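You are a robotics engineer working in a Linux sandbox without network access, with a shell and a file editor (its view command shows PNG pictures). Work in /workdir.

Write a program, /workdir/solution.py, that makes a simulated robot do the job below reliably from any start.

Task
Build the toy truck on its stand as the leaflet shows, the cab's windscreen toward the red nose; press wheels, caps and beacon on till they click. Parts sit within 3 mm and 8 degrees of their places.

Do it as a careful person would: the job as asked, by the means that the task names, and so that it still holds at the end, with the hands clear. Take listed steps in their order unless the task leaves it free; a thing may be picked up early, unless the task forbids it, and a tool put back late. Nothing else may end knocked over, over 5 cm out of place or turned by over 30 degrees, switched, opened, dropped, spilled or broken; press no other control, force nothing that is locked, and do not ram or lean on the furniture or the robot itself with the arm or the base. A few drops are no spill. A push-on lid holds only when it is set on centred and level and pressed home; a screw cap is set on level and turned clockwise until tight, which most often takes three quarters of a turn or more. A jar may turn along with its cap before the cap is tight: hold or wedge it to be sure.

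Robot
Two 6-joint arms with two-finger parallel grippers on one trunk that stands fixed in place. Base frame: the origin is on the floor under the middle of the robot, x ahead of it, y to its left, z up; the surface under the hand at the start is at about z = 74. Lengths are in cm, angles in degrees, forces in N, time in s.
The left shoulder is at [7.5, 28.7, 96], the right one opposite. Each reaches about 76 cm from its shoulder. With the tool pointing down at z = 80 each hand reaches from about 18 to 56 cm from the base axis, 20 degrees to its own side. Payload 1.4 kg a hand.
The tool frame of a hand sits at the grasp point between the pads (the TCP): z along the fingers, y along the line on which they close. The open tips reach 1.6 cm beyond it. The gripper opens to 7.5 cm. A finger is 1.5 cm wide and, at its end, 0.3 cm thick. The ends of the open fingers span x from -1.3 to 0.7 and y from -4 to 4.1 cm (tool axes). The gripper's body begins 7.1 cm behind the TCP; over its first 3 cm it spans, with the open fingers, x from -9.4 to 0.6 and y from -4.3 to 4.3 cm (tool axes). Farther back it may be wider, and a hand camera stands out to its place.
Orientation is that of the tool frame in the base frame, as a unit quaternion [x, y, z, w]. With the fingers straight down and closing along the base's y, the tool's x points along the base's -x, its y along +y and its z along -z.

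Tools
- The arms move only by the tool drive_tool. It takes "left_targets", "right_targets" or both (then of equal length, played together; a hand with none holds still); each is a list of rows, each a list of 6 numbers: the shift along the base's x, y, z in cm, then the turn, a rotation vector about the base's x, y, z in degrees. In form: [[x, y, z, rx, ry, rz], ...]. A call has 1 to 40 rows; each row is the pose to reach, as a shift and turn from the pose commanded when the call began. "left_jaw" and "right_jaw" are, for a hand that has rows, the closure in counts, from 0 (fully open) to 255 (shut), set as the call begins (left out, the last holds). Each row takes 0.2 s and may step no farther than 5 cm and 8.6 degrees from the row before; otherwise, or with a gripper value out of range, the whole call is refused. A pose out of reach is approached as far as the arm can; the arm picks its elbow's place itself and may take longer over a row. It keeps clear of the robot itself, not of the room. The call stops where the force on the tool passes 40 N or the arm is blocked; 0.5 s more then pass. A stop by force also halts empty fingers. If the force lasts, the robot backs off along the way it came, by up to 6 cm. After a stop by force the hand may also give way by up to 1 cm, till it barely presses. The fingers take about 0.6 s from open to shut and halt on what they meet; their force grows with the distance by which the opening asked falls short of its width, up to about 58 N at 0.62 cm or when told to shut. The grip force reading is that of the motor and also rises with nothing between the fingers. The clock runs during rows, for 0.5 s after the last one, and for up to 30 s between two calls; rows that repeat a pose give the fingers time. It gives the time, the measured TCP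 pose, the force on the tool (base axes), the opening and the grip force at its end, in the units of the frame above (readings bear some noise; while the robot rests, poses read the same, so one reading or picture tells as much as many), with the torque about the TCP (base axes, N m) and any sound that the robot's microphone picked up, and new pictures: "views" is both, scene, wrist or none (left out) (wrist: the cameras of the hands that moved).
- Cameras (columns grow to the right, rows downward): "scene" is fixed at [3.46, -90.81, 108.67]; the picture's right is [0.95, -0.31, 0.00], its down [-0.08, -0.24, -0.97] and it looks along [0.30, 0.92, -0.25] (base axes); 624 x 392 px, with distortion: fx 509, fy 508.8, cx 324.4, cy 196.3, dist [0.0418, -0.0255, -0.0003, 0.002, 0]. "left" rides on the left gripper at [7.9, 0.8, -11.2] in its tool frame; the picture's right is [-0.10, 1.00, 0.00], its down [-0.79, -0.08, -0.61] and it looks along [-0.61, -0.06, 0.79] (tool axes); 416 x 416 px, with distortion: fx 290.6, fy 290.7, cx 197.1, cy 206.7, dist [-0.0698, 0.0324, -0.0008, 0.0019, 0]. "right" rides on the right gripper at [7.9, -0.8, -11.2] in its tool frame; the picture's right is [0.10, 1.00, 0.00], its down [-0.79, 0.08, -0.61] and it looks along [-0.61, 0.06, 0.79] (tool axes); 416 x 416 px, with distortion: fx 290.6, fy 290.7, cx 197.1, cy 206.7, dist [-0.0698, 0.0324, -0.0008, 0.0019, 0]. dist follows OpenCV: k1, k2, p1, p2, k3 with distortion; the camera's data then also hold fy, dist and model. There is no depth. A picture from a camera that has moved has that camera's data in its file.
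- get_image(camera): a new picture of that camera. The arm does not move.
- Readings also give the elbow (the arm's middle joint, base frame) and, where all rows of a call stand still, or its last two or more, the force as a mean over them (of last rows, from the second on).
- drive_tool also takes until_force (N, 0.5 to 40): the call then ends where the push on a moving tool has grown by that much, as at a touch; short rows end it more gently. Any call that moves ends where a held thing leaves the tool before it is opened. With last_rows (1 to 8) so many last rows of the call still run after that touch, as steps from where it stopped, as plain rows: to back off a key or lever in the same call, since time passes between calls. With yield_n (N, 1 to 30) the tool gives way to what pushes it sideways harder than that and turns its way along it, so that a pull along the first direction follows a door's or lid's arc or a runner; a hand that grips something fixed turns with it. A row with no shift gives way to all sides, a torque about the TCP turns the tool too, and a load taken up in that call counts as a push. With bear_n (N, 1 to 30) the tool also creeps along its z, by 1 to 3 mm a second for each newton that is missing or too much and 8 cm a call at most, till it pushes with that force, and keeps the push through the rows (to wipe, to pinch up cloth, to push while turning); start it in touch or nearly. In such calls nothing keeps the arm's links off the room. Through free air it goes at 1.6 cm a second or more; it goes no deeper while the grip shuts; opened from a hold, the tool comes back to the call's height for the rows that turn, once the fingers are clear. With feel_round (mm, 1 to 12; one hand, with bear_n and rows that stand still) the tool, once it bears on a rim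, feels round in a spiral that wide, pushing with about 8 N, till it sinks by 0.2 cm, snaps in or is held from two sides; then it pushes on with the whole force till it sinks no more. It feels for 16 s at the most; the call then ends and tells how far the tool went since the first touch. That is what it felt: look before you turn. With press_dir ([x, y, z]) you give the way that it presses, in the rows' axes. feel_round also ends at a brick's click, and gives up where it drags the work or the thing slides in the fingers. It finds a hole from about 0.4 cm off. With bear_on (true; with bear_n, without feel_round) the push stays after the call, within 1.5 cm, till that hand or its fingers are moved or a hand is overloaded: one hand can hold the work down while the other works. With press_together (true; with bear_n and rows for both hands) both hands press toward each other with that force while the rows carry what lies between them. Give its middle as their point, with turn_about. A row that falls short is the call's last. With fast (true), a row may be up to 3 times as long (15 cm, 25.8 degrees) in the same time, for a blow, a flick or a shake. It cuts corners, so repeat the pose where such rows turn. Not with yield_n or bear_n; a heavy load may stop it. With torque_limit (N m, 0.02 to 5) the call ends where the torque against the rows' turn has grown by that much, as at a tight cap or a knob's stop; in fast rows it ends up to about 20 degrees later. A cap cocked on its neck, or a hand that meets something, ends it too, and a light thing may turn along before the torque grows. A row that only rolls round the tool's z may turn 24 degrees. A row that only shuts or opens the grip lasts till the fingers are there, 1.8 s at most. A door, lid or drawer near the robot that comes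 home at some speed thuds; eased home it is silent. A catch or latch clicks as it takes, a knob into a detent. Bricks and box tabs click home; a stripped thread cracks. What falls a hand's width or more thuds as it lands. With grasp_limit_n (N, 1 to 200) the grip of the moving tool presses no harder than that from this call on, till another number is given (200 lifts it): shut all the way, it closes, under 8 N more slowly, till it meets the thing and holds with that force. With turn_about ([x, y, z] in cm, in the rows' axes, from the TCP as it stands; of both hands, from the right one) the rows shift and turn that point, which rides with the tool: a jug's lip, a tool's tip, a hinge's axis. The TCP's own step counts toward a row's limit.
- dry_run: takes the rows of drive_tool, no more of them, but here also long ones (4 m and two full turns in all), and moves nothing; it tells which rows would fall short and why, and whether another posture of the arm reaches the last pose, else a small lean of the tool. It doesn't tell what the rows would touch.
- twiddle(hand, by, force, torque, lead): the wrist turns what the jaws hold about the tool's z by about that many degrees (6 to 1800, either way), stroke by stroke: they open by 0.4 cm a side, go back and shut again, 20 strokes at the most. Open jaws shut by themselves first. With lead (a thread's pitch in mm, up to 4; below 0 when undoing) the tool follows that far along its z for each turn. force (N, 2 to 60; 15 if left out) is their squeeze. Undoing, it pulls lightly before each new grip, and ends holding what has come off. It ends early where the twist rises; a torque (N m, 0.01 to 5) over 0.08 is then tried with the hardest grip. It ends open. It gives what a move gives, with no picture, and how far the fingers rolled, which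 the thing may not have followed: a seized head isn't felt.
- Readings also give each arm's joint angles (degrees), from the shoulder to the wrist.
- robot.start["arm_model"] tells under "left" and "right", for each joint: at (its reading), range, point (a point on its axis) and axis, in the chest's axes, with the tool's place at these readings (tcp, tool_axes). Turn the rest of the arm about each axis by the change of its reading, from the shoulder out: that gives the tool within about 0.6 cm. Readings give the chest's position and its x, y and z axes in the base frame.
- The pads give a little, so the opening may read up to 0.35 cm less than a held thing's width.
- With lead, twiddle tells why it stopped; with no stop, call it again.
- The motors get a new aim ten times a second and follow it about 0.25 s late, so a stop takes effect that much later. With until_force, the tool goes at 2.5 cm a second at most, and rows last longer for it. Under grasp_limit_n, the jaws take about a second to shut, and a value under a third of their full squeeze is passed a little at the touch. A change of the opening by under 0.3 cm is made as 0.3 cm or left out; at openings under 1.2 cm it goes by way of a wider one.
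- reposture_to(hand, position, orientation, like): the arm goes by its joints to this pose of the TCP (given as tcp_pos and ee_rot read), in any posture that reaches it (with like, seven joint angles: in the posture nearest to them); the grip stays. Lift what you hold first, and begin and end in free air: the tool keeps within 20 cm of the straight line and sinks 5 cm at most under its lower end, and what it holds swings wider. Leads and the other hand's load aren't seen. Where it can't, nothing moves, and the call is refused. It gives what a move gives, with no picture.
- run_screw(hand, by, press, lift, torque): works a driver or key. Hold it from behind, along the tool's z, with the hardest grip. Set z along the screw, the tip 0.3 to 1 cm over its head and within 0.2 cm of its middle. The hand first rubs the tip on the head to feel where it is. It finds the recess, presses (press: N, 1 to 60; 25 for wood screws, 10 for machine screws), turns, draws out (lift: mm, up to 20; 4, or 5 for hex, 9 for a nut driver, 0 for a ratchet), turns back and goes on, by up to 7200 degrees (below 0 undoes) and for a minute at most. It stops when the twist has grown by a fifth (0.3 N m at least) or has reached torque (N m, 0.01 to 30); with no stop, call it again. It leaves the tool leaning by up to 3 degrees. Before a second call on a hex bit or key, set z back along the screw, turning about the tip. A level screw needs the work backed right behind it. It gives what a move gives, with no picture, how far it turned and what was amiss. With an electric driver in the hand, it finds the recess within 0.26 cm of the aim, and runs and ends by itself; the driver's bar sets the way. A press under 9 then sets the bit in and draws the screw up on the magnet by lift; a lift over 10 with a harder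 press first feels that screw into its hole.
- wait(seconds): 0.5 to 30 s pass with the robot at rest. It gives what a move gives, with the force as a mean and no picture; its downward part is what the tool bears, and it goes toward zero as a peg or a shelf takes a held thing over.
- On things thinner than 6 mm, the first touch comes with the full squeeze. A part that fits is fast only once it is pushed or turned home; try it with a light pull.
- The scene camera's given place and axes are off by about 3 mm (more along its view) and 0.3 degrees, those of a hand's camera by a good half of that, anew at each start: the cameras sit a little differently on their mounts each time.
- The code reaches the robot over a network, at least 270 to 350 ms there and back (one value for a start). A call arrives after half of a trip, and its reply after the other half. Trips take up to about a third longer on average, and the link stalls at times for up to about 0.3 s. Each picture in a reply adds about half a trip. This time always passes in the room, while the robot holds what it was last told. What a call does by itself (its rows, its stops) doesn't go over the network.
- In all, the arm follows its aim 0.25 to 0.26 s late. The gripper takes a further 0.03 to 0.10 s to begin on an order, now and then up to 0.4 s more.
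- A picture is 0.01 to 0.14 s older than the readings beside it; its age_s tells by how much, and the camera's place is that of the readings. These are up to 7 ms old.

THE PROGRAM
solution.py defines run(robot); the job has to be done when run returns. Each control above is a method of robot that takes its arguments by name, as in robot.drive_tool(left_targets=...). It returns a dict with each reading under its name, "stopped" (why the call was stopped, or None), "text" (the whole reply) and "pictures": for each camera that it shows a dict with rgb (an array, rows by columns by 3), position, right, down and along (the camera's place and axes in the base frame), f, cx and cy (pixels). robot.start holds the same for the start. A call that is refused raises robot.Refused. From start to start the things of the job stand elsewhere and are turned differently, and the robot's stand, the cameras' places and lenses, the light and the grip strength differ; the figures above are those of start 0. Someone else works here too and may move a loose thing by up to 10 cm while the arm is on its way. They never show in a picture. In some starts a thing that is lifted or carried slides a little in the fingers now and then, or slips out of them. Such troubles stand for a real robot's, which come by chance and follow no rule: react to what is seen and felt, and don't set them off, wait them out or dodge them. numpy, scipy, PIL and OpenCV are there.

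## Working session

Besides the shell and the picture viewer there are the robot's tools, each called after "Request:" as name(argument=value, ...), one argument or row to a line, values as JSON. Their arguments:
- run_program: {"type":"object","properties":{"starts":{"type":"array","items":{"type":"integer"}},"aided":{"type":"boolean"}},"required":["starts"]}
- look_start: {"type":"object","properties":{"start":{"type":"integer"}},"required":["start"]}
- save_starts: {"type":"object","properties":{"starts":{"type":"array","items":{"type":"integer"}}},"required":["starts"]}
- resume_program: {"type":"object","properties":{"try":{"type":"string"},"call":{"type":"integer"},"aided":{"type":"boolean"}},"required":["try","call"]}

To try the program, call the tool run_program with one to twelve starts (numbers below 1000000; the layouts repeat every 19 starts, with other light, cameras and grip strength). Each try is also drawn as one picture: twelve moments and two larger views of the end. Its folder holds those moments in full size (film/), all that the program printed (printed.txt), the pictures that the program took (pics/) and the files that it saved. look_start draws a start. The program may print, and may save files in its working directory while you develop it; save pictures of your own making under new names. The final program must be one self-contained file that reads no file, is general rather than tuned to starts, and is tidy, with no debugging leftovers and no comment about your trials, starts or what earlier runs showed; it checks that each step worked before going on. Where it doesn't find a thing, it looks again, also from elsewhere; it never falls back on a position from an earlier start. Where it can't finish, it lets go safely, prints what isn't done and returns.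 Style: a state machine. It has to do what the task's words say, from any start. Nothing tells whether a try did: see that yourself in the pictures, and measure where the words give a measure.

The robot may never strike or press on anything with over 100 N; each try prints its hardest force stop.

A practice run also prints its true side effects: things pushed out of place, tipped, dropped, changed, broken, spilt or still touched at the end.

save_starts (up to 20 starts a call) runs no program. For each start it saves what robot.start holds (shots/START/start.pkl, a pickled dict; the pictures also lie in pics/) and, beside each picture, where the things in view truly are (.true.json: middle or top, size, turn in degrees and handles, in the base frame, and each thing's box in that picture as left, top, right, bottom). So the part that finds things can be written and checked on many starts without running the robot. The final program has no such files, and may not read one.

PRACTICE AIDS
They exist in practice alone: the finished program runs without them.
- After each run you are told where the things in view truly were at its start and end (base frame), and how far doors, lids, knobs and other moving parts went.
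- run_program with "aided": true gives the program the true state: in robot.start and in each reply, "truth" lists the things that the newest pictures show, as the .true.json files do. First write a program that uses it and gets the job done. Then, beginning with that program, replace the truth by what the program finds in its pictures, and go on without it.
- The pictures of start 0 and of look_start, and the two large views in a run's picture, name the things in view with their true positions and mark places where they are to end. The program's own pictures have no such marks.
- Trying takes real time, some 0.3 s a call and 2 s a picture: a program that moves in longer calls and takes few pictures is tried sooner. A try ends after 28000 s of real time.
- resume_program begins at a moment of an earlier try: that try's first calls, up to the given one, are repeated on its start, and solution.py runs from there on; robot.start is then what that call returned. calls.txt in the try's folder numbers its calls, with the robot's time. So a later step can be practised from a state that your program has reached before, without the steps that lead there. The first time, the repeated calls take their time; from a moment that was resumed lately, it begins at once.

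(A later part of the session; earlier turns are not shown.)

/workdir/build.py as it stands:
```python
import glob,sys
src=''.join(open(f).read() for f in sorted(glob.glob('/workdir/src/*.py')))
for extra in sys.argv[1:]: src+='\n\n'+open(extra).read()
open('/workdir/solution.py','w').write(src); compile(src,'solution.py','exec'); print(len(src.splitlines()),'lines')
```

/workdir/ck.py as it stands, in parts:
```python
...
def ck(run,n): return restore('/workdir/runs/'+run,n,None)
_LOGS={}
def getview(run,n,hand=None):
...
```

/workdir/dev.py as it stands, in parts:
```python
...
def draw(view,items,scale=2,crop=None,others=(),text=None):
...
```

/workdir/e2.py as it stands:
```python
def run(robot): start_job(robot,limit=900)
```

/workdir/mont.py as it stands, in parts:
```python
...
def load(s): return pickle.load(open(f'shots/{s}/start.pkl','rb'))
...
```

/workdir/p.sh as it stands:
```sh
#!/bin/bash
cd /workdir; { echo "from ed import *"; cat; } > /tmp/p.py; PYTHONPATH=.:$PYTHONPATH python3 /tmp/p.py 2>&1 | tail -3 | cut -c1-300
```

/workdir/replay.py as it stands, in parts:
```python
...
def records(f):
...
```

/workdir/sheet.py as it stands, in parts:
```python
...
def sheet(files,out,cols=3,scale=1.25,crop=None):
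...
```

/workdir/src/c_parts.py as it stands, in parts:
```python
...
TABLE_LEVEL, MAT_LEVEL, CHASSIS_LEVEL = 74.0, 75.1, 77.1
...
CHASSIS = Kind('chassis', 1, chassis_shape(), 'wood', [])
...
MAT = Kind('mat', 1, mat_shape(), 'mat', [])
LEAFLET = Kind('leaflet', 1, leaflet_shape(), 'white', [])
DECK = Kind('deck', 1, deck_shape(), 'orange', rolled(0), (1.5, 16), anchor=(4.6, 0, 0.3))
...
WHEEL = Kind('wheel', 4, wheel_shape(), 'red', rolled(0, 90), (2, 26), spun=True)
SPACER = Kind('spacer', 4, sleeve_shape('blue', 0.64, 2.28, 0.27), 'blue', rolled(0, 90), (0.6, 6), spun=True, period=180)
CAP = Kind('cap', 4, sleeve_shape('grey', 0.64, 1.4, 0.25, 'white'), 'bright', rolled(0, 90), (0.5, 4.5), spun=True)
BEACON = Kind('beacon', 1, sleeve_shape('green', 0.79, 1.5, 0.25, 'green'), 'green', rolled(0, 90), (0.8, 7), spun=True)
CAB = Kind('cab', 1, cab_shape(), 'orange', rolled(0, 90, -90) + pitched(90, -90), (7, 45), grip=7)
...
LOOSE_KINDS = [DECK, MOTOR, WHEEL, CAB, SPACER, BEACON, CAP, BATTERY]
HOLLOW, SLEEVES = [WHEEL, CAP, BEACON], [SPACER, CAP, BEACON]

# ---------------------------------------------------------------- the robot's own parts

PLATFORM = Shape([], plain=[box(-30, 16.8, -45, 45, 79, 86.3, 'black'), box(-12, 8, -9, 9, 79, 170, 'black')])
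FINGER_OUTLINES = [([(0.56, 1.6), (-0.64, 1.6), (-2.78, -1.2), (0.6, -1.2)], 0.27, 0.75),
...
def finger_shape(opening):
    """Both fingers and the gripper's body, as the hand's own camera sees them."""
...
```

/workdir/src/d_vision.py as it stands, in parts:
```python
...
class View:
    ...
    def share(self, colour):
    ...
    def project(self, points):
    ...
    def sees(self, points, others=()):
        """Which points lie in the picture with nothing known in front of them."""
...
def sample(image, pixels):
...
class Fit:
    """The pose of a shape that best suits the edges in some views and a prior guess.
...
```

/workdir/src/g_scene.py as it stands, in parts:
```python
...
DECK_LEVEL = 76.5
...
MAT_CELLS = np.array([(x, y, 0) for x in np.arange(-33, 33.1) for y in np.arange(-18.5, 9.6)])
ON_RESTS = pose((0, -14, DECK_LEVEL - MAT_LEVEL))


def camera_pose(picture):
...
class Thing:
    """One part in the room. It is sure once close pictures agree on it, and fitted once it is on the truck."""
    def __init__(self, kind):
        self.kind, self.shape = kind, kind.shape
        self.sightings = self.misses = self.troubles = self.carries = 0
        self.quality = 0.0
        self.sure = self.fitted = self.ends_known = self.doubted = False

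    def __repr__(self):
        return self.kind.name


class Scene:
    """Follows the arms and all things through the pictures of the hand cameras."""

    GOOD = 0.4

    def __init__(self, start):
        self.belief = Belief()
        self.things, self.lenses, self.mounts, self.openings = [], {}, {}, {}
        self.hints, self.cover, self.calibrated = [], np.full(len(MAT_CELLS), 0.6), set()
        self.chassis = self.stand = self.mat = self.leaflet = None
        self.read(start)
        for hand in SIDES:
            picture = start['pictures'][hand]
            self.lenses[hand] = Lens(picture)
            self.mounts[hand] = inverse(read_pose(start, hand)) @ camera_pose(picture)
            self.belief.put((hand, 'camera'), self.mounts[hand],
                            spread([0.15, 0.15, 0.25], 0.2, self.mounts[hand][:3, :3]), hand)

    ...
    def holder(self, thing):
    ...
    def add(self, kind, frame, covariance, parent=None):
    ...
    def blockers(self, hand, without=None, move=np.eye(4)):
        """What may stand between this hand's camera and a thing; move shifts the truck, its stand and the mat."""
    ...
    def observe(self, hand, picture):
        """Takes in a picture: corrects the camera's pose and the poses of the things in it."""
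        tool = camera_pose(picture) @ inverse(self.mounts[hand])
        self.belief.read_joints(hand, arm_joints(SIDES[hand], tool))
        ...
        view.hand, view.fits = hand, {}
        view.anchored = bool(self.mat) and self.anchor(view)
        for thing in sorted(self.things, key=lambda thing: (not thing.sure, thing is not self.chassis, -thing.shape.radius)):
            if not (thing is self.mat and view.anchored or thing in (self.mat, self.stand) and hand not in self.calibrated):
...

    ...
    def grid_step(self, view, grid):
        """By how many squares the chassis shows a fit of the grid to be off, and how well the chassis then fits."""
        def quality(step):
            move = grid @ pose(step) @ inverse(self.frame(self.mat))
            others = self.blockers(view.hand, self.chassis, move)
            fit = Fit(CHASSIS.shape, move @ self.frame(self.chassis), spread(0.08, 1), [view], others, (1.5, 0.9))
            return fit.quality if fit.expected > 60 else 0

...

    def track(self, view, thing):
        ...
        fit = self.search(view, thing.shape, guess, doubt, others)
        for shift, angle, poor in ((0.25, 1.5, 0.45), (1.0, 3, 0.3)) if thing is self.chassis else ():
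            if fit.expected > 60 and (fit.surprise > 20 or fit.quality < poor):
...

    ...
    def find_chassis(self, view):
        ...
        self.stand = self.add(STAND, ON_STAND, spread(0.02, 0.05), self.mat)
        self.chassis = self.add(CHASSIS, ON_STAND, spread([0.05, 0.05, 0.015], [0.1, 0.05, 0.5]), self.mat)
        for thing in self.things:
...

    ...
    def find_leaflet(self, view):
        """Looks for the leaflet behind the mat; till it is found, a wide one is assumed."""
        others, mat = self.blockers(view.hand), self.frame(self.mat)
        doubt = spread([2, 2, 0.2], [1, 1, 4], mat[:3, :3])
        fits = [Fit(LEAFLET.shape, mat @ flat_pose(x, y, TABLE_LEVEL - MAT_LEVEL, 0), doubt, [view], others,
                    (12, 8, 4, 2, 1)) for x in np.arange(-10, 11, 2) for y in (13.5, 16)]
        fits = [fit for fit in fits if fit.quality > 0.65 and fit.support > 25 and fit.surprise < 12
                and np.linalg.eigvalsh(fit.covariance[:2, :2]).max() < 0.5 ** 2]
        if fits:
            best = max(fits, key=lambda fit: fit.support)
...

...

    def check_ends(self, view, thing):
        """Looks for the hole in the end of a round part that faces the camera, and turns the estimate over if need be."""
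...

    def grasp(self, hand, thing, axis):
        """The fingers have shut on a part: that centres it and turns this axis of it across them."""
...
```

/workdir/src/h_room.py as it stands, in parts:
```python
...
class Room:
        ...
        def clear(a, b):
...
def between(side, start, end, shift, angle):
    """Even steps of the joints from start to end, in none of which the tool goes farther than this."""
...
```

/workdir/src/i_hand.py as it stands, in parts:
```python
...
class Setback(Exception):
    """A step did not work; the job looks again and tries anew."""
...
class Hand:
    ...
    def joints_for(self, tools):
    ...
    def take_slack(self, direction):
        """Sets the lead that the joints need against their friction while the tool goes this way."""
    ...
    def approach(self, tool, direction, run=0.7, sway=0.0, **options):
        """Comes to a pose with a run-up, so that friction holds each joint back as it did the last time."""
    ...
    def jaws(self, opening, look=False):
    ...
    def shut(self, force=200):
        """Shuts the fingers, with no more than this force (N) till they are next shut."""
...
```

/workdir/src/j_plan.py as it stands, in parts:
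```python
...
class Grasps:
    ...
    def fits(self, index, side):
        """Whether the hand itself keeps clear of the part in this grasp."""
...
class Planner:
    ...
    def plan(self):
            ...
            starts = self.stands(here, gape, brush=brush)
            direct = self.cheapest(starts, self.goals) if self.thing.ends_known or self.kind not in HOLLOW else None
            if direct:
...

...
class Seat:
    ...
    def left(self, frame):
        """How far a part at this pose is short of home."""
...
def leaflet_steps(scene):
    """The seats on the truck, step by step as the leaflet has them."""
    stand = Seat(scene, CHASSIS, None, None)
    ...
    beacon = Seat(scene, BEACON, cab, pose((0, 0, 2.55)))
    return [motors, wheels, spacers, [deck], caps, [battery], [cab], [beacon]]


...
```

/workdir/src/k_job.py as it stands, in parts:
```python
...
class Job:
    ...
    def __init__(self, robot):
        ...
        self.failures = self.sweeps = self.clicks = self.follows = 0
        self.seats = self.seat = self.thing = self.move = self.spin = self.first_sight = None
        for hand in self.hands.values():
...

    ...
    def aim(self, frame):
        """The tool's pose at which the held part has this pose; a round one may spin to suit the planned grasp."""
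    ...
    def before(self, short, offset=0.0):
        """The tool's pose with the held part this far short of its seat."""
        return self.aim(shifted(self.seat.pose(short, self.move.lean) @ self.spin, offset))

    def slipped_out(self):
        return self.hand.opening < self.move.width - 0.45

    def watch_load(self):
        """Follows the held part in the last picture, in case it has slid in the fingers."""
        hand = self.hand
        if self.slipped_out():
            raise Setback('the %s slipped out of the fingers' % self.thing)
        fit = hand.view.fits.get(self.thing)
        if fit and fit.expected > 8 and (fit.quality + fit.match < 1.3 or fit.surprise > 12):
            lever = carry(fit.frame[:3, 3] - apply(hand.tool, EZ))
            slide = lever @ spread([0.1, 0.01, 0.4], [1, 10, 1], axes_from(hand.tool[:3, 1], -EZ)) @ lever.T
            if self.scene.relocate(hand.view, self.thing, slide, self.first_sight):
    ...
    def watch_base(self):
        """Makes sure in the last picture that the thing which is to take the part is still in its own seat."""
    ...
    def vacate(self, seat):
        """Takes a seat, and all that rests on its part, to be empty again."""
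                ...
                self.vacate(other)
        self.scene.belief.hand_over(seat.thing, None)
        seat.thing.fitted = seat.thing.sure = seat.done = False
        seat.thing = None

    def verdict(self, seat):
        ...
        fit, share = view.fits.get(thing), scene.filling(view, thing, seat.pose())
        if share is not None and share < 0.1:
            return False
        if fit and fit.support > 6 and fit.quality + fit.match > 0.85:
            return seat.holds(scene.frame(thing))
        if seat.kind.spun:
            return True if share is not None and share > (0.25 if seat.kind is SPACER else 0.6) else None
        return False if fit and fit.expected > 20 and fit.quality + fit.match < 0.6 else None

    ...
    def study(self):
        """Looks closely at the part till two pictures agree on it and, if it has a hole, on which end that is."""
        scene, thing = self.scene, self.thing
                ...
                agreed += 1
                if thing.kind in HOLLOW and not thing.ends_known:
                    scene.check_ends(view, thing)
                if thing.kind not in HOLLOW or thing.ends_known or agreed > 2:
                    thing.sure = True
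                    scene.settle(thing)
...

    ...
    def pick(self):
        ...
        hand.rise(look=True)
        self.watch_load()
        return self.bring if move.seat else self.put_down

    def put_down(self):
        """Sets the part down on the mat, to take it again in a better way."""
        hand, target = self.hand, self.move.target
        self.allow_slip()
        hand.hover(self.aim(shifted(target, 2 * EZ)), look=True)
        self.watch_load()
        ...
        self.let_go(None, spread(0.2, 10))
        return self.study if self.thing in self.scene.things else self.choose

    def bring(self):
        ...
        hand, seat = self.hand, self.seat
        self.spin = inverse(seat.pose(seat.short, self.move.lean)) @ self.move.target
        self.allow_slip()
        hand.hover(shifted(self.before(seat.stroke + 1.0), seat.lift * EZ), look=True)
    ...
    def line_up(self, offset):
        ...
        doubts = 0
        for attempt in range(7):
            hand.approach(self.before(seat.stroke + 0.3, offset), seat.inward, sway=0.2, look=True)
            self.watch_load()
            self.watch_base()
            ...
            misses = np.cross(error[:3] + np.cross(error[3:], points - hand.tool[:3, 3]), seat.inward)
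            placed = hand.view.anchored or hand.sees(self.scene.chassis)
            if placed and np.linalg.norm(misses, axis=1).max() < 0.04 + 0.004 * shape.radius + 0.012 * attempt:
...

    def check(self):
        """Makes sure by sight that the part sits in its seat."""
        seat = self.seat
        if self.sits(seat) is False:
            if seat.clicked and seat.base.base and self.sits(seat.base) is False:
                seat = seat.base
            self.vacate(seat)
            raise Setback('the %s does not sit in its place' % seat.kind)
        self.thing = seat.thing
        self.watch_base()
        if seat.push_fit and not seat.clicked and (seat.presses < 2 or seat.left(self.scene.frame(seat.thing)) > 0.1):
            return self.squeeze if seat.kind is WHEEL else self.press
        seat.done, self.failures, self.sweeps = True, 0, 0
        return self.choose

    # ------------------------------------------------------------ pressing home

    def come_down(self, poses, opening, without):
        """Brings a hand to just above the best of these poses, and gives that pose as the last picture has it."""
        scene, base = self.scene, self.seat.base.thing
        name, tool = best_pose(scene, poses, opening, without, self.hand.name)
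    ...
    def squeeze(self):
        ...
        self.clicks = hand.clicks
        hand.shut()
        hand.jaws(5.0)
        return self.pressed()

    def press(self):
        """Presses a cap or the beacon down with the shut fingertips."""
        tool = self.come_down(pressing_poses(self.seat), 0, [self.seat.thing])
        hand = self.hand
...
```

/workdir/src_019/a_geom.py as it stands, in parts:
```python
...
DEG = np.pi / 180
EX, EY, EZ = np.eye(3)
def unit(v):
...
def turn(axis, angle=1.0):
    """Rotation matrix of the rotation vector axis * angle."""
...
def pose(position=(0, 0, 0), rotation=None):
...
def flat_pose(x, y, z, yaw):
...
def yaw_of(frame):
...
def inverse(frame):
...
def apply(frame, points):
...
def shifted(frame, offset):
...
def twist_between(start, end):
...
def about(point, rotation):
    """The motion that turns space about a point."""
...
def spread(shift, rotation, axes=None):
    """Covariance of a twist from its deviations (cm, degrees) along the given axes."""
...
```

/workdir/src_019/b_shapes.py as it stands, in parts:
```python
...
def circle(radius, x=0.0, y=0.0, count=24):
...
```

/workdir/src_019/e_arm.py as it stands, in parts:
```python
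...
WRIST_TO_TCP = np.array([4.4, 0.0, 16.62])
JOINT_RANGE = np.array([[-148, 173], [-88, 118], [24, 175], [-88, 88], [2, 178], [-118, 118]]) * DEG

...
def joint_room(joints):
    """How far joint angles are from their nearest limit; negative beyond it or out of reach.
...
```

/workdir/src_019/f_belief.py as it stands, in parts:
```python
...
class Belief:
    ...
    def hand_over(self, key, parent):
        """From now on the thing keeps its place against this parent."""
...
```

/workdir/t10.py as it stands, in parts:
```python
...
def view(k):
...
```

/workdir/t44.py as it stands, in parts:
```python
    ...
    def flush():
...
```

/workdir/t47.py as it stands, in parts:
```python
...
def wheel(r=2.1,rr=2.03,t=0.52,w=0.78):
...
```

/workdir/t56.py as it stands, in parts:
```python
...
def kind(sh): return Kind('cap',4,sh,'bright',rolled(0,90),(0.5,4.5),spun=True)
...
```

```bash
cd /workdir && rm -rf src_020 && cp -r src src_020 && ./p.sh <<'E'
# A, D: which way round
sub('c_parts',"HOLLOW, SLEEVES = [WHEEL, CAP, BEACON], [SPACER, CAP, BEACON]\n",
"""HOLLOW, SLEEVES = [WHEEL, CAP, BEACON], [SPACER, CAP, BEACON]
HALF_TURNS = {kind: pose(rotation=turn(EZ if kind is CAB else EX, np.pi)) for kind in HOLLOW + [CAB]}
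WINDOWS = np.array([(2.0, across, 0.8, 1, 0, 0) for across in (-1.2, 0, 1.2)]
                   + [(along, 2.3 * side, 0.8, 0, side, 0) for side in (1, -1) for along in (0.55, 0.85, 1.15)])
""")
between('g_scene',"    def check_ends(self, view, thing):","    def grasp(self",'''    def hole_reversed(self, view, thing):
        """Whether the view shows a round part's hole at the other end than believed; None if it cannot tell."""
        frame = self.frame(thing)
        facing = unit(view.camera[:3, 3] - frame[:3, 3]) @ frame[:3, 2]
        middles = np.r_[[(0, 0)], circle(0.1, count=6), circle(0.2, count=10)]
        spots = middles[:, None] + np.r_[circle(0.08, count=10), circle(0.42, count=10)]
        points = apply(frame, np.dstack([spots, np.full(spots.shape[:2], np.sign(facing) * thing.shape.half[2])]))
        if abs(facing) < 0.4 or not view.sees(points[0], self.blockers(view.hand, thing)).all():
            return None
        light = sample(view.smooth, view.project(points)).max(axis=2)
        darkest = (light[:, :10].mean(axis=1) / (np.percentile(light[:, 10:], 25, axis=1) + 1e-6)).min()
        if darkest < (0.6 if self.holder(thing) else 0.88):
            return bool(facing > 0)
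        closed = not self.holder(thing) and darkest > (0.93 if abs(facing) > 0.55 else 0.97)
        return bool(facing < 0) if closed else None

    def windows_reversed(self, view, thing):
        """Whether the view shows the cab's windows toward the other end than believed; None if it cannot tell."""
        others, votes = self.blockers(view.hand, thing), 0
        for sense, frame in ((1, self.frame(thing)), (-1, self.frame(thing) @ HALF_TURNS[CAB])):
            points, normals = apply(frame, WINDOWS[:, :3]), WINDOWS[:, 3:] @ frame[:3, :3].T
            shown = ((unit(view.camera[:3, 3] - points) * normals).sum(axis=1) > 0.2) & view.sees(points, others)
            votes += sense * (2 * sample(view.share('orange'), view.project(points)[None])[0] - 1) @ shown
        return bool(votes > 0) if abs(votes) > 2 else None

    def check_ends(self, view, thing):
        """Turns a part's estimate round if the view shows it the other way round. Tells whether it did."""
        if thing.kind not in HALF_TURNS:
            return False
        wrong = self.windows_reversed(view, thing) if thing.kind is CAB else self.hole_reversed(view, thing)
        thing.ends_known = thing.ends_known or wrong is not None
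        if wrong:
            self.belief.values[thing] = self.belief.values[thing] @ HALF_TURNS[thing.kind]
        return bool(wrong)

''')
sub('g_scene',"""        self.sure = self.fitted = self.ends_known = self.doubted = False

    def __repr__(self):
        return self.kind.name
""","""        self.sure = self.fitted = self.ends_known = self.doubted = False

    def __repr__(self):
        return self.kind.name

    @property
    def way_known(self):
        \"\"\"Whether it is known which way round the part lies, as far as that matters.\"\"\"
        return self.ends_known or self.kind not in HALF_TURNS
""")
sub('j_plan',"if self.thing.ends_known or self.kind not in HOLLOW else None","if self.thing.way_known else None")
sub('k_job','''till two pictures agree on it and, if it has a hole, on which end that is."""''','''till two pictures agree on it and it is clear which way round it lies."""''')
sub('k_job',"""                if thing.kind in HOLLOW and not thing.ends_known:
                    scene.check_ends(view, thing)
                if thing.kind not in HOLLOW or thing.ends_known or agreed > 2:
""","""                if not thing.way_known:
                    scene.check_ends(view, thing)
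                if thing.way_known or agreed > 2:
""")
sub('k_job',"""        self.watch_load()
        self.watch_base()
        hand.take_slack(seat.inward)
""","""        self.watch_load()
        self.watch_base()
        if self.scene.check_ends(hand.view, self.thing):
            half_turn = HALF_TURNS[seat.kind]
            self.move.source, self.move.grasp = self.move.source @ half_turn, half_turn @ self.move.grasp
            raise Setback('the %s is the wrong way round' % self.thing)
        hand.take_slack(seat.inward)
""")
sub('k_job',"""        if share is not None and share < 0.1:
            return False
""","""        if share is not None and share < 0.1 or seat.kind is CAB and scene.check_ends(view, thing):
            return False
""")
# B: lead
sub('g_scene','''    """Follows the arms and all things through the pictures of the hand cameras."""
''','''    """Follows the arms and all things through the pictures of the hand cameras.

    The truck is followed by its lead: the chassis, and later the deck that hides it.
    """
''')
sub('g_scene',"self.chassis = self.stand = self.mat = self.leaflet = None","self.chassis = self.lead = self.stand = self.mat = self.leaflet = None")
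sub('g_scene',"(not thing.sure, thing is not self.chassis, -thing.shape.radius)","(not thing.sure, thing is not self.lead, -thing.shape.radius)")
sub('g_scene','''"""By how many squares the chassis shows a fit of the grid to be off, and how well the chassis then fits."""''','''"""By how many squares the truck shows a fit of the grid to be off, and how well the truck then fits."""''')
sub('g_scene',"""            others = self.blockers(view.hand, self.chassis, move)
            fit = Fit(CHASSIS.shape, move @ self.frame(self.chassis), spread(0.08, 1), [view], others, (1.5, 0.9))
""","""            others = self.blockers(view.hand, self.lead, move)
            fit = Fit(self.lead.shape, move @ self.frame(self.lead), spread(0.08, 1), [view], others, (1.5, 0.9))
""")
sub('g_scene',"if thing is self.chassis else ():","if thing is self.lead else ():")
sub('g_scene',"        self.chassis = self.add(CHASSIS,","        self.chassis = self.lead = self.add(CHASSIS,")
sub('k_job',"hand.sees(self.scene.chassis)","hand.sees(self.scene.lead)")
sub('k_job',"""        self.scene.belief.hand_over(seat.thing, None)
        seat.thing.fitted""","""        self.scene.belief.hand_over(seat.thing, None)
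        if seat.kind is DECK:
            self.scene.lead = self.scene.chassis
        seat.thing.fitted""")
# C: unverified seats
sub('k_job',"""        if seat.kind.spun:
            return True if share""","""        if seat.kind is WHEEL and fit and fit.expected > 14 and fit.quality + fit.match < 0.5 and (share or 0) < 0.6:
            return False
        if seat.kind.spun:
            return True if share""")
between('k_job',"    def check(self):","    # ------------------------------------------------------------ pressing home",'''    def check(self):
        """Makes sure by sight that the part sits in its seat; a push fit has to have clicked, or be seen to be home."""
        seat = self.seat
        sits, unheard = self.sits(seat), seat.push_fit and not seat.clicked
        home = sits and seat.left(self.scene.frame(seat.thing)) < 0.1
        if sits is False or unheard and not home and seat.presses > (3 if sits else 1):
            if seat.clicked and seat.base.base and self.sits(seat.base) is False:
                seat = seat.base
            self.vacate(seat)
            raise Setback('the %s does not sit in its place' % seat.kind)
        self.thing = seat.thing
        self.watch_base()
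        if unheard and (seat.presses < 2 or not home):
            return self.squeeze if seat.kind is WHEEL else self.press
        if seat.kind is DECK:
            self.scene.lead = seat.thing
        seat.done, self.failures, self.sweeps = True, 0, 0
        return self.choose

''')
sub('k_job',"""        hand.shut()
        hand.jaws(5.0)
""","""        hand.shut()
        missing = hand.opening < 3.5
        hand.jaws(5.0)
        if missing:
            self.vacate(seat)
            raise Setback('the wheel is not on its axle')
""")
# E
sub('k_job',"return self.study if self.thing in self.scene.things else self.choose","return self.study if self.thing in self.scene.things and not self.move.seat else self.choose")
# F
sub('e_arm',"[-88, 118], [24, 175]","[-88, 77], [24, 175]")
sub('j_plan',"    return [motors, wheels, spacers,","""    far = [wheel for wheel in wheels if scene.frame(scene.chassis)[0, :3] @ wheel.base.frame[:3, 3] > 0]
    return [motors, far, [wheel for wheel in wheels if wheel not in far], spacers,""")
sub('j_plan','''"""The seats on the truck, step by step as the leaflet has them."""''','''"""The seats on the truck, step by step as the leaflet has them; the wheels on the far side come first."""''')
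sub('k_job','''        """The tool's pose with the held part this far short of its seat."""
        return self.aim(shifted(self.seat.pose(short, self.move.lean) @ self.spin, offset))
''','''        """The tool's pose with the held part this far short of its seat."""
        return self.aim(shifted(self.seat.pose(short, self.move.lean) @ self.spin @ self.tilt, offset))

    def ease(self):
        """Where the arm would not reach the seat, lets the part tilt a little about its leading end."""
        seat, self.tilt = self.seat, np.eye(4)
        home = seat.pose(seat.short, self.move.lean) @ self.spin
        back = home[:3, :3].T @ twist_between(self.before(seat.short), self.move.target @ self.move.grasp)[3:]
        end = home[:3, :3].T @ seat.inward * self.thing.shape.half
        for angle in np.arange(1.5, 4.6, 1.5) * DEG:
            tools = np.array([self.before(short) for short in (seat.stroke + 0.3, seat.stages[-1])])
            if joint_room(self.hand.joints_for(tools)).min() > -1 * DEG:
                return
            self.tilt = about(end, turn(unit(back), min(angle, np.linalg.norm(back))))
''')
sub('k_job',"""        self.spin = inverse(seat.pose(seat.short, self.move.lean)) @ self.move.target
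""","""        self.spin, self.tilt = inverse(seat.pose(seat.short, self.move.lean)) @ self.move.target, np.eye(4)
""")
sub('k_job',"self.move = self.spin = self.first_sight = None","self.move = self.spin = self.tilt = self.first_sight = None")
sub('k_job',"""        for attempt in range(7):
            hand.approach(""","""        for attempt in range(7):
            self.ease()
            hand.approach(""")
# G
sub('g_scene',"""                and np.linalg.eigvalsh(fit.covariance[:2, :2]).max() < 0.5 ** 2]
""","""                and np.linalg.eigvalsh(fit.covariance[:2, :2]).max() < 0.5 ** 2 and ends_there(fit.frame)]
""")
sub('g_scene','''till it is found, a wide one is assumed."""
''','''till it is found, a wide one is assumed."""
        def ends_there(frame):
            points = apply(frame, BESIDE_LEAFLET)
            points = points[view.sees(points, others)]
            return len(points) > 5 and sample(view.share('white'), view.project(points)[None]).mean() < 0.15

''')
sub('g_scene',"ON_RESTS = pose((0, -14, DECK_LEVEL - MAT_LEVEL))\n","""ON_RESTS = pose((0, -14, DECK_LEVEL - MAT_LEVEL))
BESIDE_LEAFLET = np.array(list(product((-26, -24, -22.7, 22.7, 24, 26), np.linspace(0.2, 3, 6), (0,)))) @ turn(EX, 60 * DEG).T
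""")
E
cat src/a_geom.py | sed -n 1,60p; grep -n "def circle" -A6 src/b_shapes.py; cat dry.py
```

```text
"""Builds the toy truck on its stand, step by step as the leaflet shows.

Lengths are in cm, angles in radians unless a name says degrees, and poses are 4 x 4 matrices.
"""
from contextlib import suppress
from functools import lru_cache
from itertools import product

import cv2
import numpy as np
from scipy.optimize import least_squares
from scipy.spatial import ConvexHull, cKDTree
from scipy.spatial.transform import Rotation

# ---------------------------------------------------------------- geometry

DEG = np.pi / 180
EX, EY, EZ = np.eye(3)


def unit(v):
    v = np.asarray(v, float)
    return v / (np.linalg.norm(v, axis=-1, keepdims=True) + 1e-12)


def turn(axis, angle=1.0):
    """Rotation matrix of the rotation vector axis * angle."""
    return cv2.Rodrigues(np.asarray(axis, float) * angle)[0]


def rotvec(matrix):
    sine = np.array([matrix[2, 1] - matrix[1, 2], matrix[0, 2] - matrix[2, 0], matrix[1, 0] - matrix[0, 1]]) / 2
    size, cosine = np.sqrt(sine @ sine), (matrix[0, 0] + matrix[1, 1] + matrix[2, 2] - 1) / 2
    if cosine < -0.9:
        return Rotation.from_matrix(matrix).as_rotvec()
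    return sine * np.arctan2(size, cosine) / max(size, 1e-12)


def pose(position=(0, 0, 0), rotation=None):
    result = np.eye(4)
    result[:3, 3] = position
    if rotation is not None:
        result[:3, :3] = rotation
    return result


def flat_pose(x, y, z, yaw):
    return pose((x, y, z), turn(EZ, yaw))


def yaw_of(frame):
    return np.arctan2(frame[1, 0], frame[0, 0])


def inverse(frame):
    return pose(-frame[:3, :3].T @ frame[:3, 3], frame[:3, :3].T)


def apply(frame, points):
    return np.asarray(points, float) @ frame[:3, :3].T + frame[:3, 3]
49:def circle(radius, x=0.0, y=0.0, count=24):
50-    angles = (np.arange(count) + 0.5) * 2 * np.pi / count
51-    reach = radius * (1 + (np.pi / count) ** 2 / 3)
52-    return np.c_[x + reach * np.cos(angles), y + reach * np.sin(angles)]
53-
54-
55-def box(x_low, x_high, y_low, y_high, z_low, z_high, colour, **options):
# kinematic dry run of the whole job: no vision, no physics
from t16 import *
import types, traceback
class Refused(Exception): pass
class Bot:
    Refused=Refused
    def __init__(s,start):
        s.start=start; s.cmd={h:read_pose(start,h) for h in SIDES}; s.w={h:7.5 for h in SIDES}; s.n=0; s.job=None; s.rows=0
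    def reading(s,heard=None):
        r=dict(stopped=None,text='',pictures={},heard=heard)
        for h in SIDES: r[h+'_tcp_pos']=s.cmd[h][:3,3]; r[h+'_ee_rot']=Rotation.from_matrix(s.cmd[h][:3,:3]).as_quat(); r[h+'_grip_width']=s.w[h]
        return r
    def drive_tool(s,**k):
        s.n+=1; heard=None
        for h in SIDES:
            if h+'_targets' in k:
                rows=np.array(k[h+'_targets']); s.rows+=len(rows); assert len(rows)<=40 and np.isfinite(rows).all()
                fr=[s.cmd[h]]+[twisted(s.cmd[h],r*[1,1,1,DEG,DEG,DEG]) for r in rows]
                for a,b in zip(fr,fr[1:]):
                    t=twist_between(a,b); assert np.linalg.norm(t[:3])<=5 and np.linalg.norm(t[3:])<=8.6*DEG,('row',t)
                s.cmd[h]=fr[-1]
                if h+'_jaw' in k:
                    s.w[h]=min(7.5,7.6*(1-k[h+'_jaw']/255))
                    if k[h+'_jaw']==255 and s.state=='pick': s.w[h]=s.job.move.width-.1
                    if k[h+'_jaw']==255 and s.state=='squeeze': s.w[h]=3.8; heard='snap'
        if s.state=='press' and len(rows)==18: heard='snap'
        return s.reading(heard)
V=types.SimpleNamespace(fits={},anchored=True)
Hand.look=lambda s:V
Scene.check_ends=lambda s,v,t:setattr(t,'ends_known',True)
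Scene.observe=lambda *a:V
Scene.check_fingers=Scene.find_leaflet=Scene.discover=lambda *a:None
Scene.review=Hand.sees=lambda *a:True
Scene.shows_post=lambda *a:False
Job.verdict=lambda *a:True
_route=Room.route
def route(self,start,end,opening,load=None,margin=1.0):
    r=_route(self,start,end,opening,load,margin)
    if r is None and os.environ.get('WHY'):
        b=self.scene.belief
        for nm,q in (('start',start),('end',end)):
            T=b.tool_at(self.hand,q); print('  ',nm,(q/DEG).round(),T[:3,3].round(1),'z',T[:3,2].round(2),'fits',self.arm_fits(q,.5),'gap %.2f %.2f'%(self.hand_gap(T,opening),self.hand_gap(T,opening,load)),'low %.1f'%self.lowest(T,opening,load))
            for up in (1,2,4,7):
                q2=b.joints_near(self.hand,shifted(T,up*EZ)); T2=b.tool_at(self.hand,q2); print('      up',up,'room %.0f'%(joint_room(q2)/DEG),self.arm_fits(q2,.5),'gap %.2f'%self.hand_gap(T2,opening,load),end='')
            print()
        qa,qb=[b.joints_near(self.hand,shifted(b.tool_at(self.hand,q),5*EZ)) for q in (start,end)]
        for a,c in ((start,qa),(qa,qb),(qb,end)):
            print('   leg',' '.join('%s%.1f/%.0f'%('' if self.arm_fits(q,.5) else 'X',self.hand_gap(b.tool_at(self.hand,q),opening,load),self.lowest(b.tool_at(self.hand,q),opening,load)) for q in between(self.side,a,c,1.5,5*DEG)))
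        if os.environ['WHY']=='1': sys.exit()
    return r
Room.route=route
def dry(s,seed=0,show=False,move=None):
    sc=mkscene(s); bot=Bot(pickle.load(open(f'shots/{s}/start.pkl','rb'))); job=Job(bot); bot.job=job
    for h in job.hands.values(): h.scene=sc; h.view=V
    sc.cover[:]=0; job.scene=sc; sc.read(bot.start); rng=np.random.default_rng(seed*100+s)
    for h in SIDES: sc.belief.values[h]=np.r_[Belief.ARM_SPREAD*rng.normal(size=18)*np.r_[[.4]*3,[.7]*15],np.zeros(6)]*(seed>0)
    for t in sc.things: t.sure=True; t.fitted=t.kind not in LOOSE_KINDS
    job.steps=leaflet_steps(sc); out=[]; state=job.choose; t0=time.time(); moves=0; bad=0
    while state and bot.n<1200:
        bot.state=name=state.__name__; t1=time.time()
        try:
            state=state()
            if name=='plan':
                m=job.move; moves+=1; job.thing.rests=getattr(job.thing,'rests',0)+(not m.seat)
                if job.thing.rests>3: job.failures+=3; raise Setback('LOOP')
                out.append('%s[%s w%.1f %s>%s c%.1f %s]'%(job.thing,m.hand[0],m.width,desc(m,m.source)[5:],desc(m,m.target)[5:],m.cost,m.target[:2,3].round() if m.seat else 'rest'))
            if name=='put_down':
                t=job.thing; kind=t.kind; F=sc.frame(t); r=min((turn(EZ,y)@r[0] for r in kind.rests for y in np.arange(0,360,2)*DEG),key=lambda R:np.linalg.norm(R-F[:3,:3])) if kind is MOTOR else F[:3,:3]
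                F[:3,:3]=r; F[2,3]+=(76.1 if kind is DECK else MAT_LEVEL if sc.off_mat(F[:3,3])<0 else TABLE_LEVEL)-apply(F,kind.shape.corners)[:,2].min(); sc.belief.put(t,F,spread(.01,.01))
            if time.time()-t1>12: out.append('!slow %s %.0f'%(name,time.time()-t1))
        except Setback as e:
            out.append('!%s %s %s: %s'%(name,job.thing,sc.frame(job.thing)[:3,3].round(),e)); bad+=1; job.failures+=1; state=job.recover
            if job.failures>=3:
                seat=job.seat if job.seat and not job.seat.done and job.seat.kind is job.thing.kind else job.seats[0]; t=seat.thing or job.thing
                out.append('!!GIVE UP'); seat.thing=t; seat.done=t.fitted=True; sc.belief.put(t,seat.frame,spread(.01,.01),seat.base.thing); job.failures=0
                for h in job.hands.values(): h.load=None
                state=job.choose
        except Exception: out.append('!'+traceback.format_exc()[-500:]); break
    print('== start',s,'seed',seed,sc.frame(sc.chassis)[:2,3],'cpu %.0f'%(time.time()-t0),'moves',moves,'calls',bot.n,'rows',bot.rows,'bad',bad)
    txt=' '.join(o for o in out if show or o[0]=='!')
    if txt: print(txt[:1500])
    sys.stdout.flush()
if __name__=='__main__':
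    for s in sys.argv[3:]: dry(int(s),int(sys.argv[2]),sys.argv[1]=='all')
```

```bash
cd /workdir && export OMP_NUM_THREADS=1 OPENBLAS_NUM_THREADS=1 && python3 build.py rec.py e2.py && timeout 570 python3 dry.py bad 1 9 16 17 2 7 8 2>&1 | cut -c1-900
```

```text
3099 lines
== start 9 seed 1 [58.   6.5] cpu 67 moves 35 calls 489 rows 4839 bad 0
!slow plan 13
== start 16 seed 1 [53.   1.5] cpu 36 moves 32 calls 464 rows 4563 bad 0
== start 17 seed 1 [53.  -3.5] cpu 63 moves 32 calls 456 rows 4510 bad 0
!slow plan 12
== start 2 seed 1 [38.  -8.5] cpu 34 moves 27 calls 407 rows 3643 bad 0
== start 7 seed 1 [38.   1.5] cpu 51 moves 30 calls 439 rows 4039 bad 0
== start 8 seed 1 [48.  -3.5] cpu 36 moves 28 calls 415 rows 3892 bad 0
```

```bash
cd /workdir && export OMP_NUM_THREADS=1 OPENBLAS_NUM_THREADS=1 && cat ck.py | head -40; cat t68.py
```

```text
from replay import *
import re
exec(open('/workdir/rec.py').read())
def note(*a): print(*a)
ROBOT[0]=type('R',(),{'n':0})()
def ck(run,n): return restore('/workdir/runs/'+run,n,None)
_LOGS={}
def getview(run,n,hand=None):
    d='runs/'+run
    if d not in _LOGS: _LOGS[d]=records(d+'/log.pkl'),records(d+'/seen.pkl'),int(open(d+'/first.txt').read()) if os.path.exists(d+'/first.txt') else 0
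    log,seen,first=_LOGS[d]
    while not log[n-first][2]['pictures']: n+=1
    pics=log[n-first][2]['pictures']; h=hand or list(pics)[0]; p=dict(pics[h]); p['rgb']=cv2.imdecode(p['rgb'],1)
    s=[s for s in seen if s[0]==n and s[1]==h][-1]; L=Lens(p); L.casts=list(s[3]); v=View(L,p,s[2]); v.hand=h; v.n=n
    v.tool=s[4]; v.opening=s[5]; v.things=[(KINDS[k],f) for k,f,_ in s[6]]; v.reading=log[n-first][2]
    return v
def held(v,kind): return min((t for t in v.things if t[0] is kind),key=lambda t:np.linalg.norm(t[1][:3,3]-v.tool[:3,3]))
def blk(v,t): return [(k.shape,f) for k,f in v.things if f is not t[1]]+[(finger_shape(round(v.opening,1)),v.tool)]
from ck import *
import sys,glob
for d in sorted(glob.glob('runs/020_*')+glob.glob('runs/019_*')):
    seen=records(d+'/seen.pkl'); out=[]; first=None
    for s in seen:
        th={k:(f,t) for k,f,t in s[6]}
        if 'leaflet' in th:
            L=inverse(th['mat'][0])@th['leaflet'][0]; out.append((s[0],L[:3,3].round(1).tolist(),round(yaw_of(L)/DEG,1),th['leaflet'][1]))
    print(d[5:],out[0][:3] if out else None,out[min(40,len(out)-1)][:3] if out else None,out[-1][:3] if out else None,sum(o[3] for o in out),len(out))
```

```bash
cd /workdir && export OMP_NUM_THREADS=1 OPENBLAS_NUM_THREADS=1 && cat > t77.py <<'E'
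# leaflet finder on recorded survey frames
from ck import *
import ck as CK, glob
def scene_at(run,v):
    job,_=ck(run,min(int(f.split('/')[-1][:-4]) for f in glob.glob('runs/%s/ck/[0-9]*.pkl'%run)))
    return job.scene
for d in sorted(glob.glob('runs/020_*')):
    run=d[5:]; CK._LOGS.clear(); seen=records(d+'/seen.pkl'); sc=scene_at(run,None); out=[]
    for s in seen[1:26]:
        v=getview(run,s[0]); th={k:f for k,f in v.things}
        sc.leaflet=None; others=[(PLATFORM,np.eye(4))]+[(k.shape,f) for k,f in v.things if k is not LEAFLET]+[(finger_shape(round(v.opening,1)),v.tool)]
        sc.blockers=lambda *a,**k:others; sc.frame=lambda k:th[MAT]; got=[]
        sc.add=lambda k,f,c:(got.append(f),Thing(k))[1]
        sc.find_leaflet(v)
        if got: L=inverse(th[MAT])@got[0]; out.append('%d:%.1f,%.1f,%.0f'%(s[0],L[0,3],L[1,3],yaw_of(L)/DEG))
    print(run,' '.join(out)); sys.stdout.flush()
E
timeout 570 python3 t77.py 2>&1 | tail -14 | cut -c1-250
```

```text
Traceback (most recent call last):
  File "/workdir/t77.py", line 14, in <module>
    sc.find_leaflet(v)
    ~~~~~~~~~~~~~~~^^^
  File "/workdir/src/g_scene.py", line 334, in find_leaflet
    others, mat = self.blockers(view.hand), self.frame(self.mat)
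                                            ~~~~~~~~~~^^^^^^^^^^
  File "/workdir/t77.py", line 12, in <lambda>
    sc.blockers=lambda *a,**k:others; sc.frame=lambda k:th[MAT]; got=[]
                                                        ~~^^^^^
KeyError: mat
```

```bash
cd /workdir && export OMP_NUM_THREADS=1 OPENBLAS_NUM_THREADS=1 && sed -i 's/        sc.leaflet=None; others/        if MAT not in th: continue\n        sc.leaflet=None; others/' t77.py && timeout 570 python3 t77.py 2>&1 | tail -14 | cut -c1-250
```

```text
020_start0 9:7.7,14.0,0 17:-2.4,14.7,-1
020_start10 9:6.7,14.7,2 17:4.0,15.5,3 21:4.6,14.7,2
020_start11 3:-0.9,15.1,-0 16:-1.5,15.1,0 22:-3.7,15.1,0
020_start12 21:3.7,16.1,-0
020_start13 3:2.3,14.7,2 5:2.2,15.0,2 21:2.7,14.6,3
020_start14 9:7.5,15.9,1 17:4.2,16.9,1 21:4.9,16.0,1
020_start18 9:7.2,14.4,2 21:-8.6,14.1,1
020_start3 21:-4.9,15.1,1
020_start4 21:-2.8,13.7,2 26:-2.9,13.4,2
020_start5 3:3.6,14.8,-2 21:4.1,14.9,-1
020_start6 3:4.8,14.8,4 5:4.7,15.1,4 17:4.5,15.0,4 21:5.2,14.8,4
020_start9 
```

```bash
cd /workdir && export OMP_NUM_THREADS=1 OPENBLAS_NUM_THREADS=1 && cat > t78.py <<'E'
from ck import *
import sys
ims=[]
for a in sys.argv[1:]:
    run,n,x,y,yaw=a.split(':'); run=run.replace('_','_start'); v=getview(run,int(n)); th={k:f for k,f in v.things}
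    F=th[MAT]@flat_pose(float(x),float(y),-1.1,float(yaw)*DEG)
    for p in v.project(apply(F,BESIDE_LEAFLET)): cv2.circle(v.rgb,tuple(int(c) for c in p.clip(-999,999)),2,(255,0,255),-1)
    ims.append(draw(v,[(LEAFLET.shape,F)],0.78,None,text=a))
sheet(ims,'v/a.png',4,1)
E
python3 t78.py 020_18:9:7.2:14.4:2 020_18:21:-8.6:14.1:1 020_0:9:7.7:14:0 020_0:17:-2.4:14.7:-1 020_14:9:7.5:15.9:1 020_14:21:4.9:16:1 020_11:3:-0.9:15.1:0 020_11:22:-3.7:15.1:0
```

```text
(no output)
```

View /workdir/v/a.png

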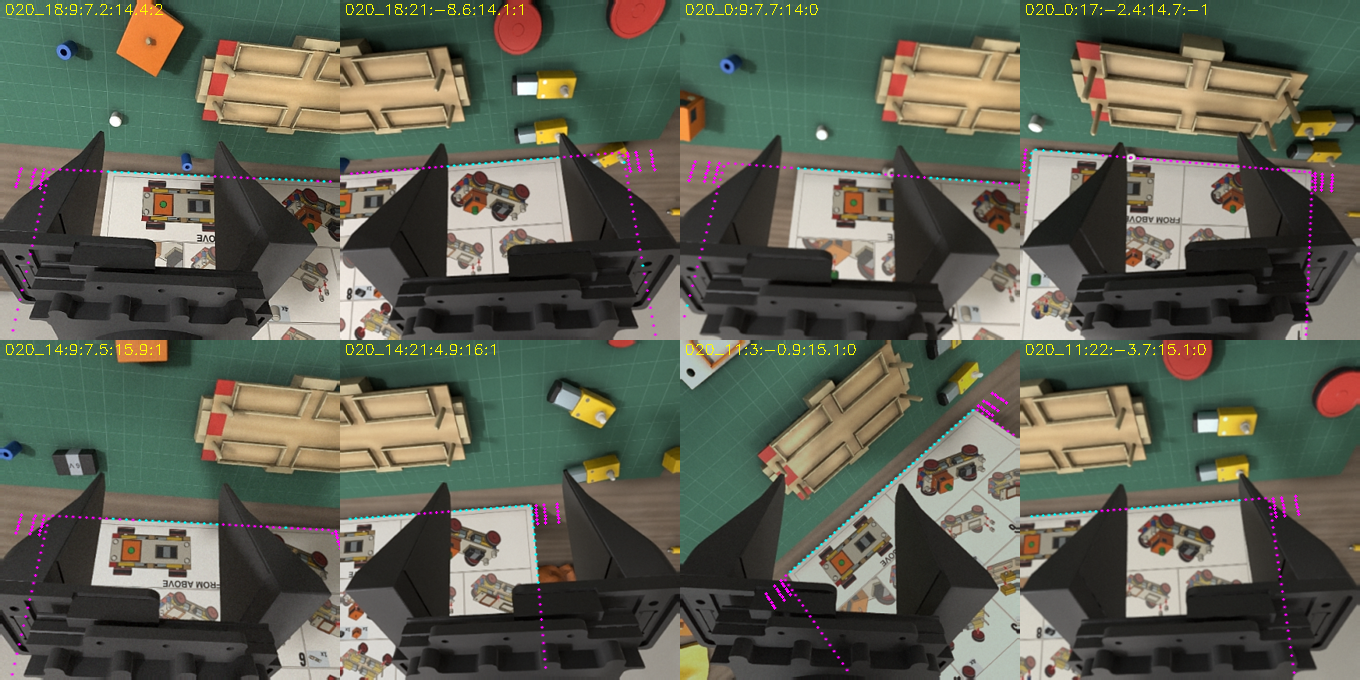

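```bash
cd /workdir && export OMP_NUM_THREADS=1 OPENBLAS_NUM_THREADS=1 && ./p.sh <<'E'
between('g_scene',"            points = apply(frame, BESIDE_LEAFLET)","        others, mat = self.blockers(view.hand), self.frame(self.mat)",'''            points = apply(frame, ACROSS_LEAFLET_ENDS)
            seen = view.sees(points.reshape(-1, 3), others).reshape(points.shape[:2])
            white, rows = sample(view.share('white'), view.project(points)), seen[:, :3].all(axis=1)
            return rows.sum() > 2 and white[rows, 0].mean() > 0.6 and white[:, 1:][seen[:, 1:]].mean() < 0.15

''')
between('g_scene',"BESIDE_LEAFLET = ","\n\ndef camera_pose",'''ACROSS_LEAFLET_ENDS = np.array([[(side * along, up, 0) for along in (21.5, 22.7, 24, 26)]
                                for side in (1, -1) for up in np.linspace(0.3, 3, 6)]) @ turn(EX, 60 * DEG).T
''')
E
timeout 570 python3 t77.py 2>&1 | tail -14 | cut -c1-250
```

```text
020_start0 17:-2.4,14.7,-1
020_start10 21:4.6,14.7,2
020_start11 3:-0.9,15.1,-0 16:-1.5,15.1,0
020_start12 21:3.7,16.1,-0
020_start13 3:2.3,14.7,2 5:2.2,15.0,2 21:-5.8,14.3,2
020_start14 17:4.2,16.9,1 21:4.9,16.0,1
020_start18 17:-0.6,15.1,1 21:-4.9,14.2,1
020_start3 
020_start4 26:-2.9,13.4,2
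020_start5 3:3.6,14.8,-2 5:3.9,15.5,0 21:4.1,14.9,-1
020_start6 3:4.8,14.8,4 5:4.7,15.1,4 17:4.5,15.0,4 21:5.2,14.8,4
020_start9 
```

```bash
cd /workdir && export OMP_NUM_THREADS=1 OPENBLAS_NUM_THREADS=1 && sed -i 's/BESIDE_LEAFLET/ACROSS_LEAFLET_ENDS.reshape(-1,3)/' t78.py && python3 t78.py 020_13:21:-5.8:14.3:2 020_13:3:2.3:14.7:2 020_18:17:-0.6:15.1:1 020_18:21:-4.9:14.2:1 020_3:21:-4.9:15.1:1 020_3:17:-4.9:15.1:1 020_9:21:0:15:0 020_9:17:0:15:0; grep -i -A3 leaflet shots/18/pics/*scene.true.json | head; python3 - <<'E'
import json,glob
for s in range(19):
    for f in glob.glob(f'/workdir/shots/{s}/pics/*scene*true.json'):
        t=json.load(open(f)); t=t.get('things',t) if isinstance(t,dict) else t
        print(s,[(x['name'],x.get('centre'),x.get('size')) for x in t if 'leaf' in x['name'] or 'easel' in x['name']])
E
```

```text
0 []
1 []
2 []
3 []
4 []
5 []
6 []
7 []
8 []
9 []
10 []
11 []
12 []
13 []
14 []
15 []
16 []
17 []
18 []
```

View /workdir/v/a.png

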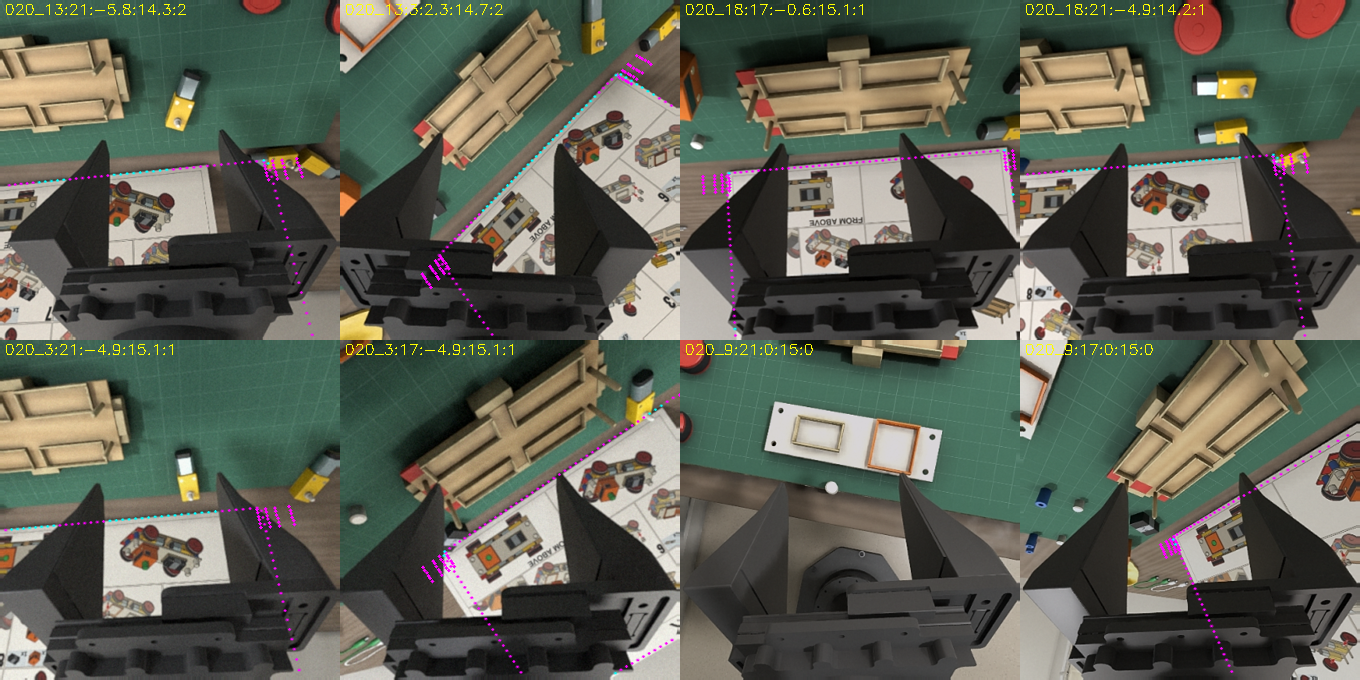

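```bash
cd /workdir && export OMP_NUM_THREADS=1 OPENBLAS_NUM_THREADS=1 && ./p.sh <<'E'
sub('g_scene',"sample(view.share('white'), view.project(points)), seen[:, :3]","sample(view.share('bright'), view.project(points)), seen[:, :3]")
E
timeout 570 python3 t77.py 2>&1 | tail -14 | cut -c1-250; grep -n "leaflet" -i src/h_room.py
```

```text
020_start0 9:-2.8,13.9,0 15:-2.4,14.1,0 17:-2.4,14.7,-1
020_start10 17:4.1,15.4,3 21:4.6,14.7,2 27:2.7,14.5,2
020_start11 3:-0.9,15.1,-0 16:-1.5,15.1,0
020_start12 17:3.1,16.8,1 21:3.7,16.1,-0
020_start13 3:2.3,14.7,2 5:2.2,15.0,2 15:1.5,14.7,3 21:-5.8,14.3,2
020_start14 17:4.2,16.9,1 21:4.9,16.0,1
020_start18 15:-0.9,14.3,1 17:-0.6,15.1,1 21:-4.9,14.2,1
020_start3 9:-2.8,15.1,1
020_start4 9:-4.4,13.5,2 26:-2.9,13.4,2
020_start5 3:3.6,14.8,-2 5:3.9,15.5,0 21:4.1,14.9,-1
020_start6 3:4.8,14.8,4 5:4.7,15.1,4 9:3.5,14.6,4 17:4.5,15.0,4 21:5.2,14.8,4
020_start9 16:-0.8,14.2,1
41:        if scene.leaflet:
42:            self.walls.append((LEAFLET.shape, scene.frame(scene.leaflet)))
44:            self.walls += [(LEAFLET.shape, scene.frame(scene.chassis) @ pose((x, 13, -3))) for x in (-8, 8)]
70:        """Whether the arm's links are clear of the table, the leaflet, the robot and the other arm."""
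82:        """Whether neither the robot nor the leaflet stands between the hand's camera and a point."""
```

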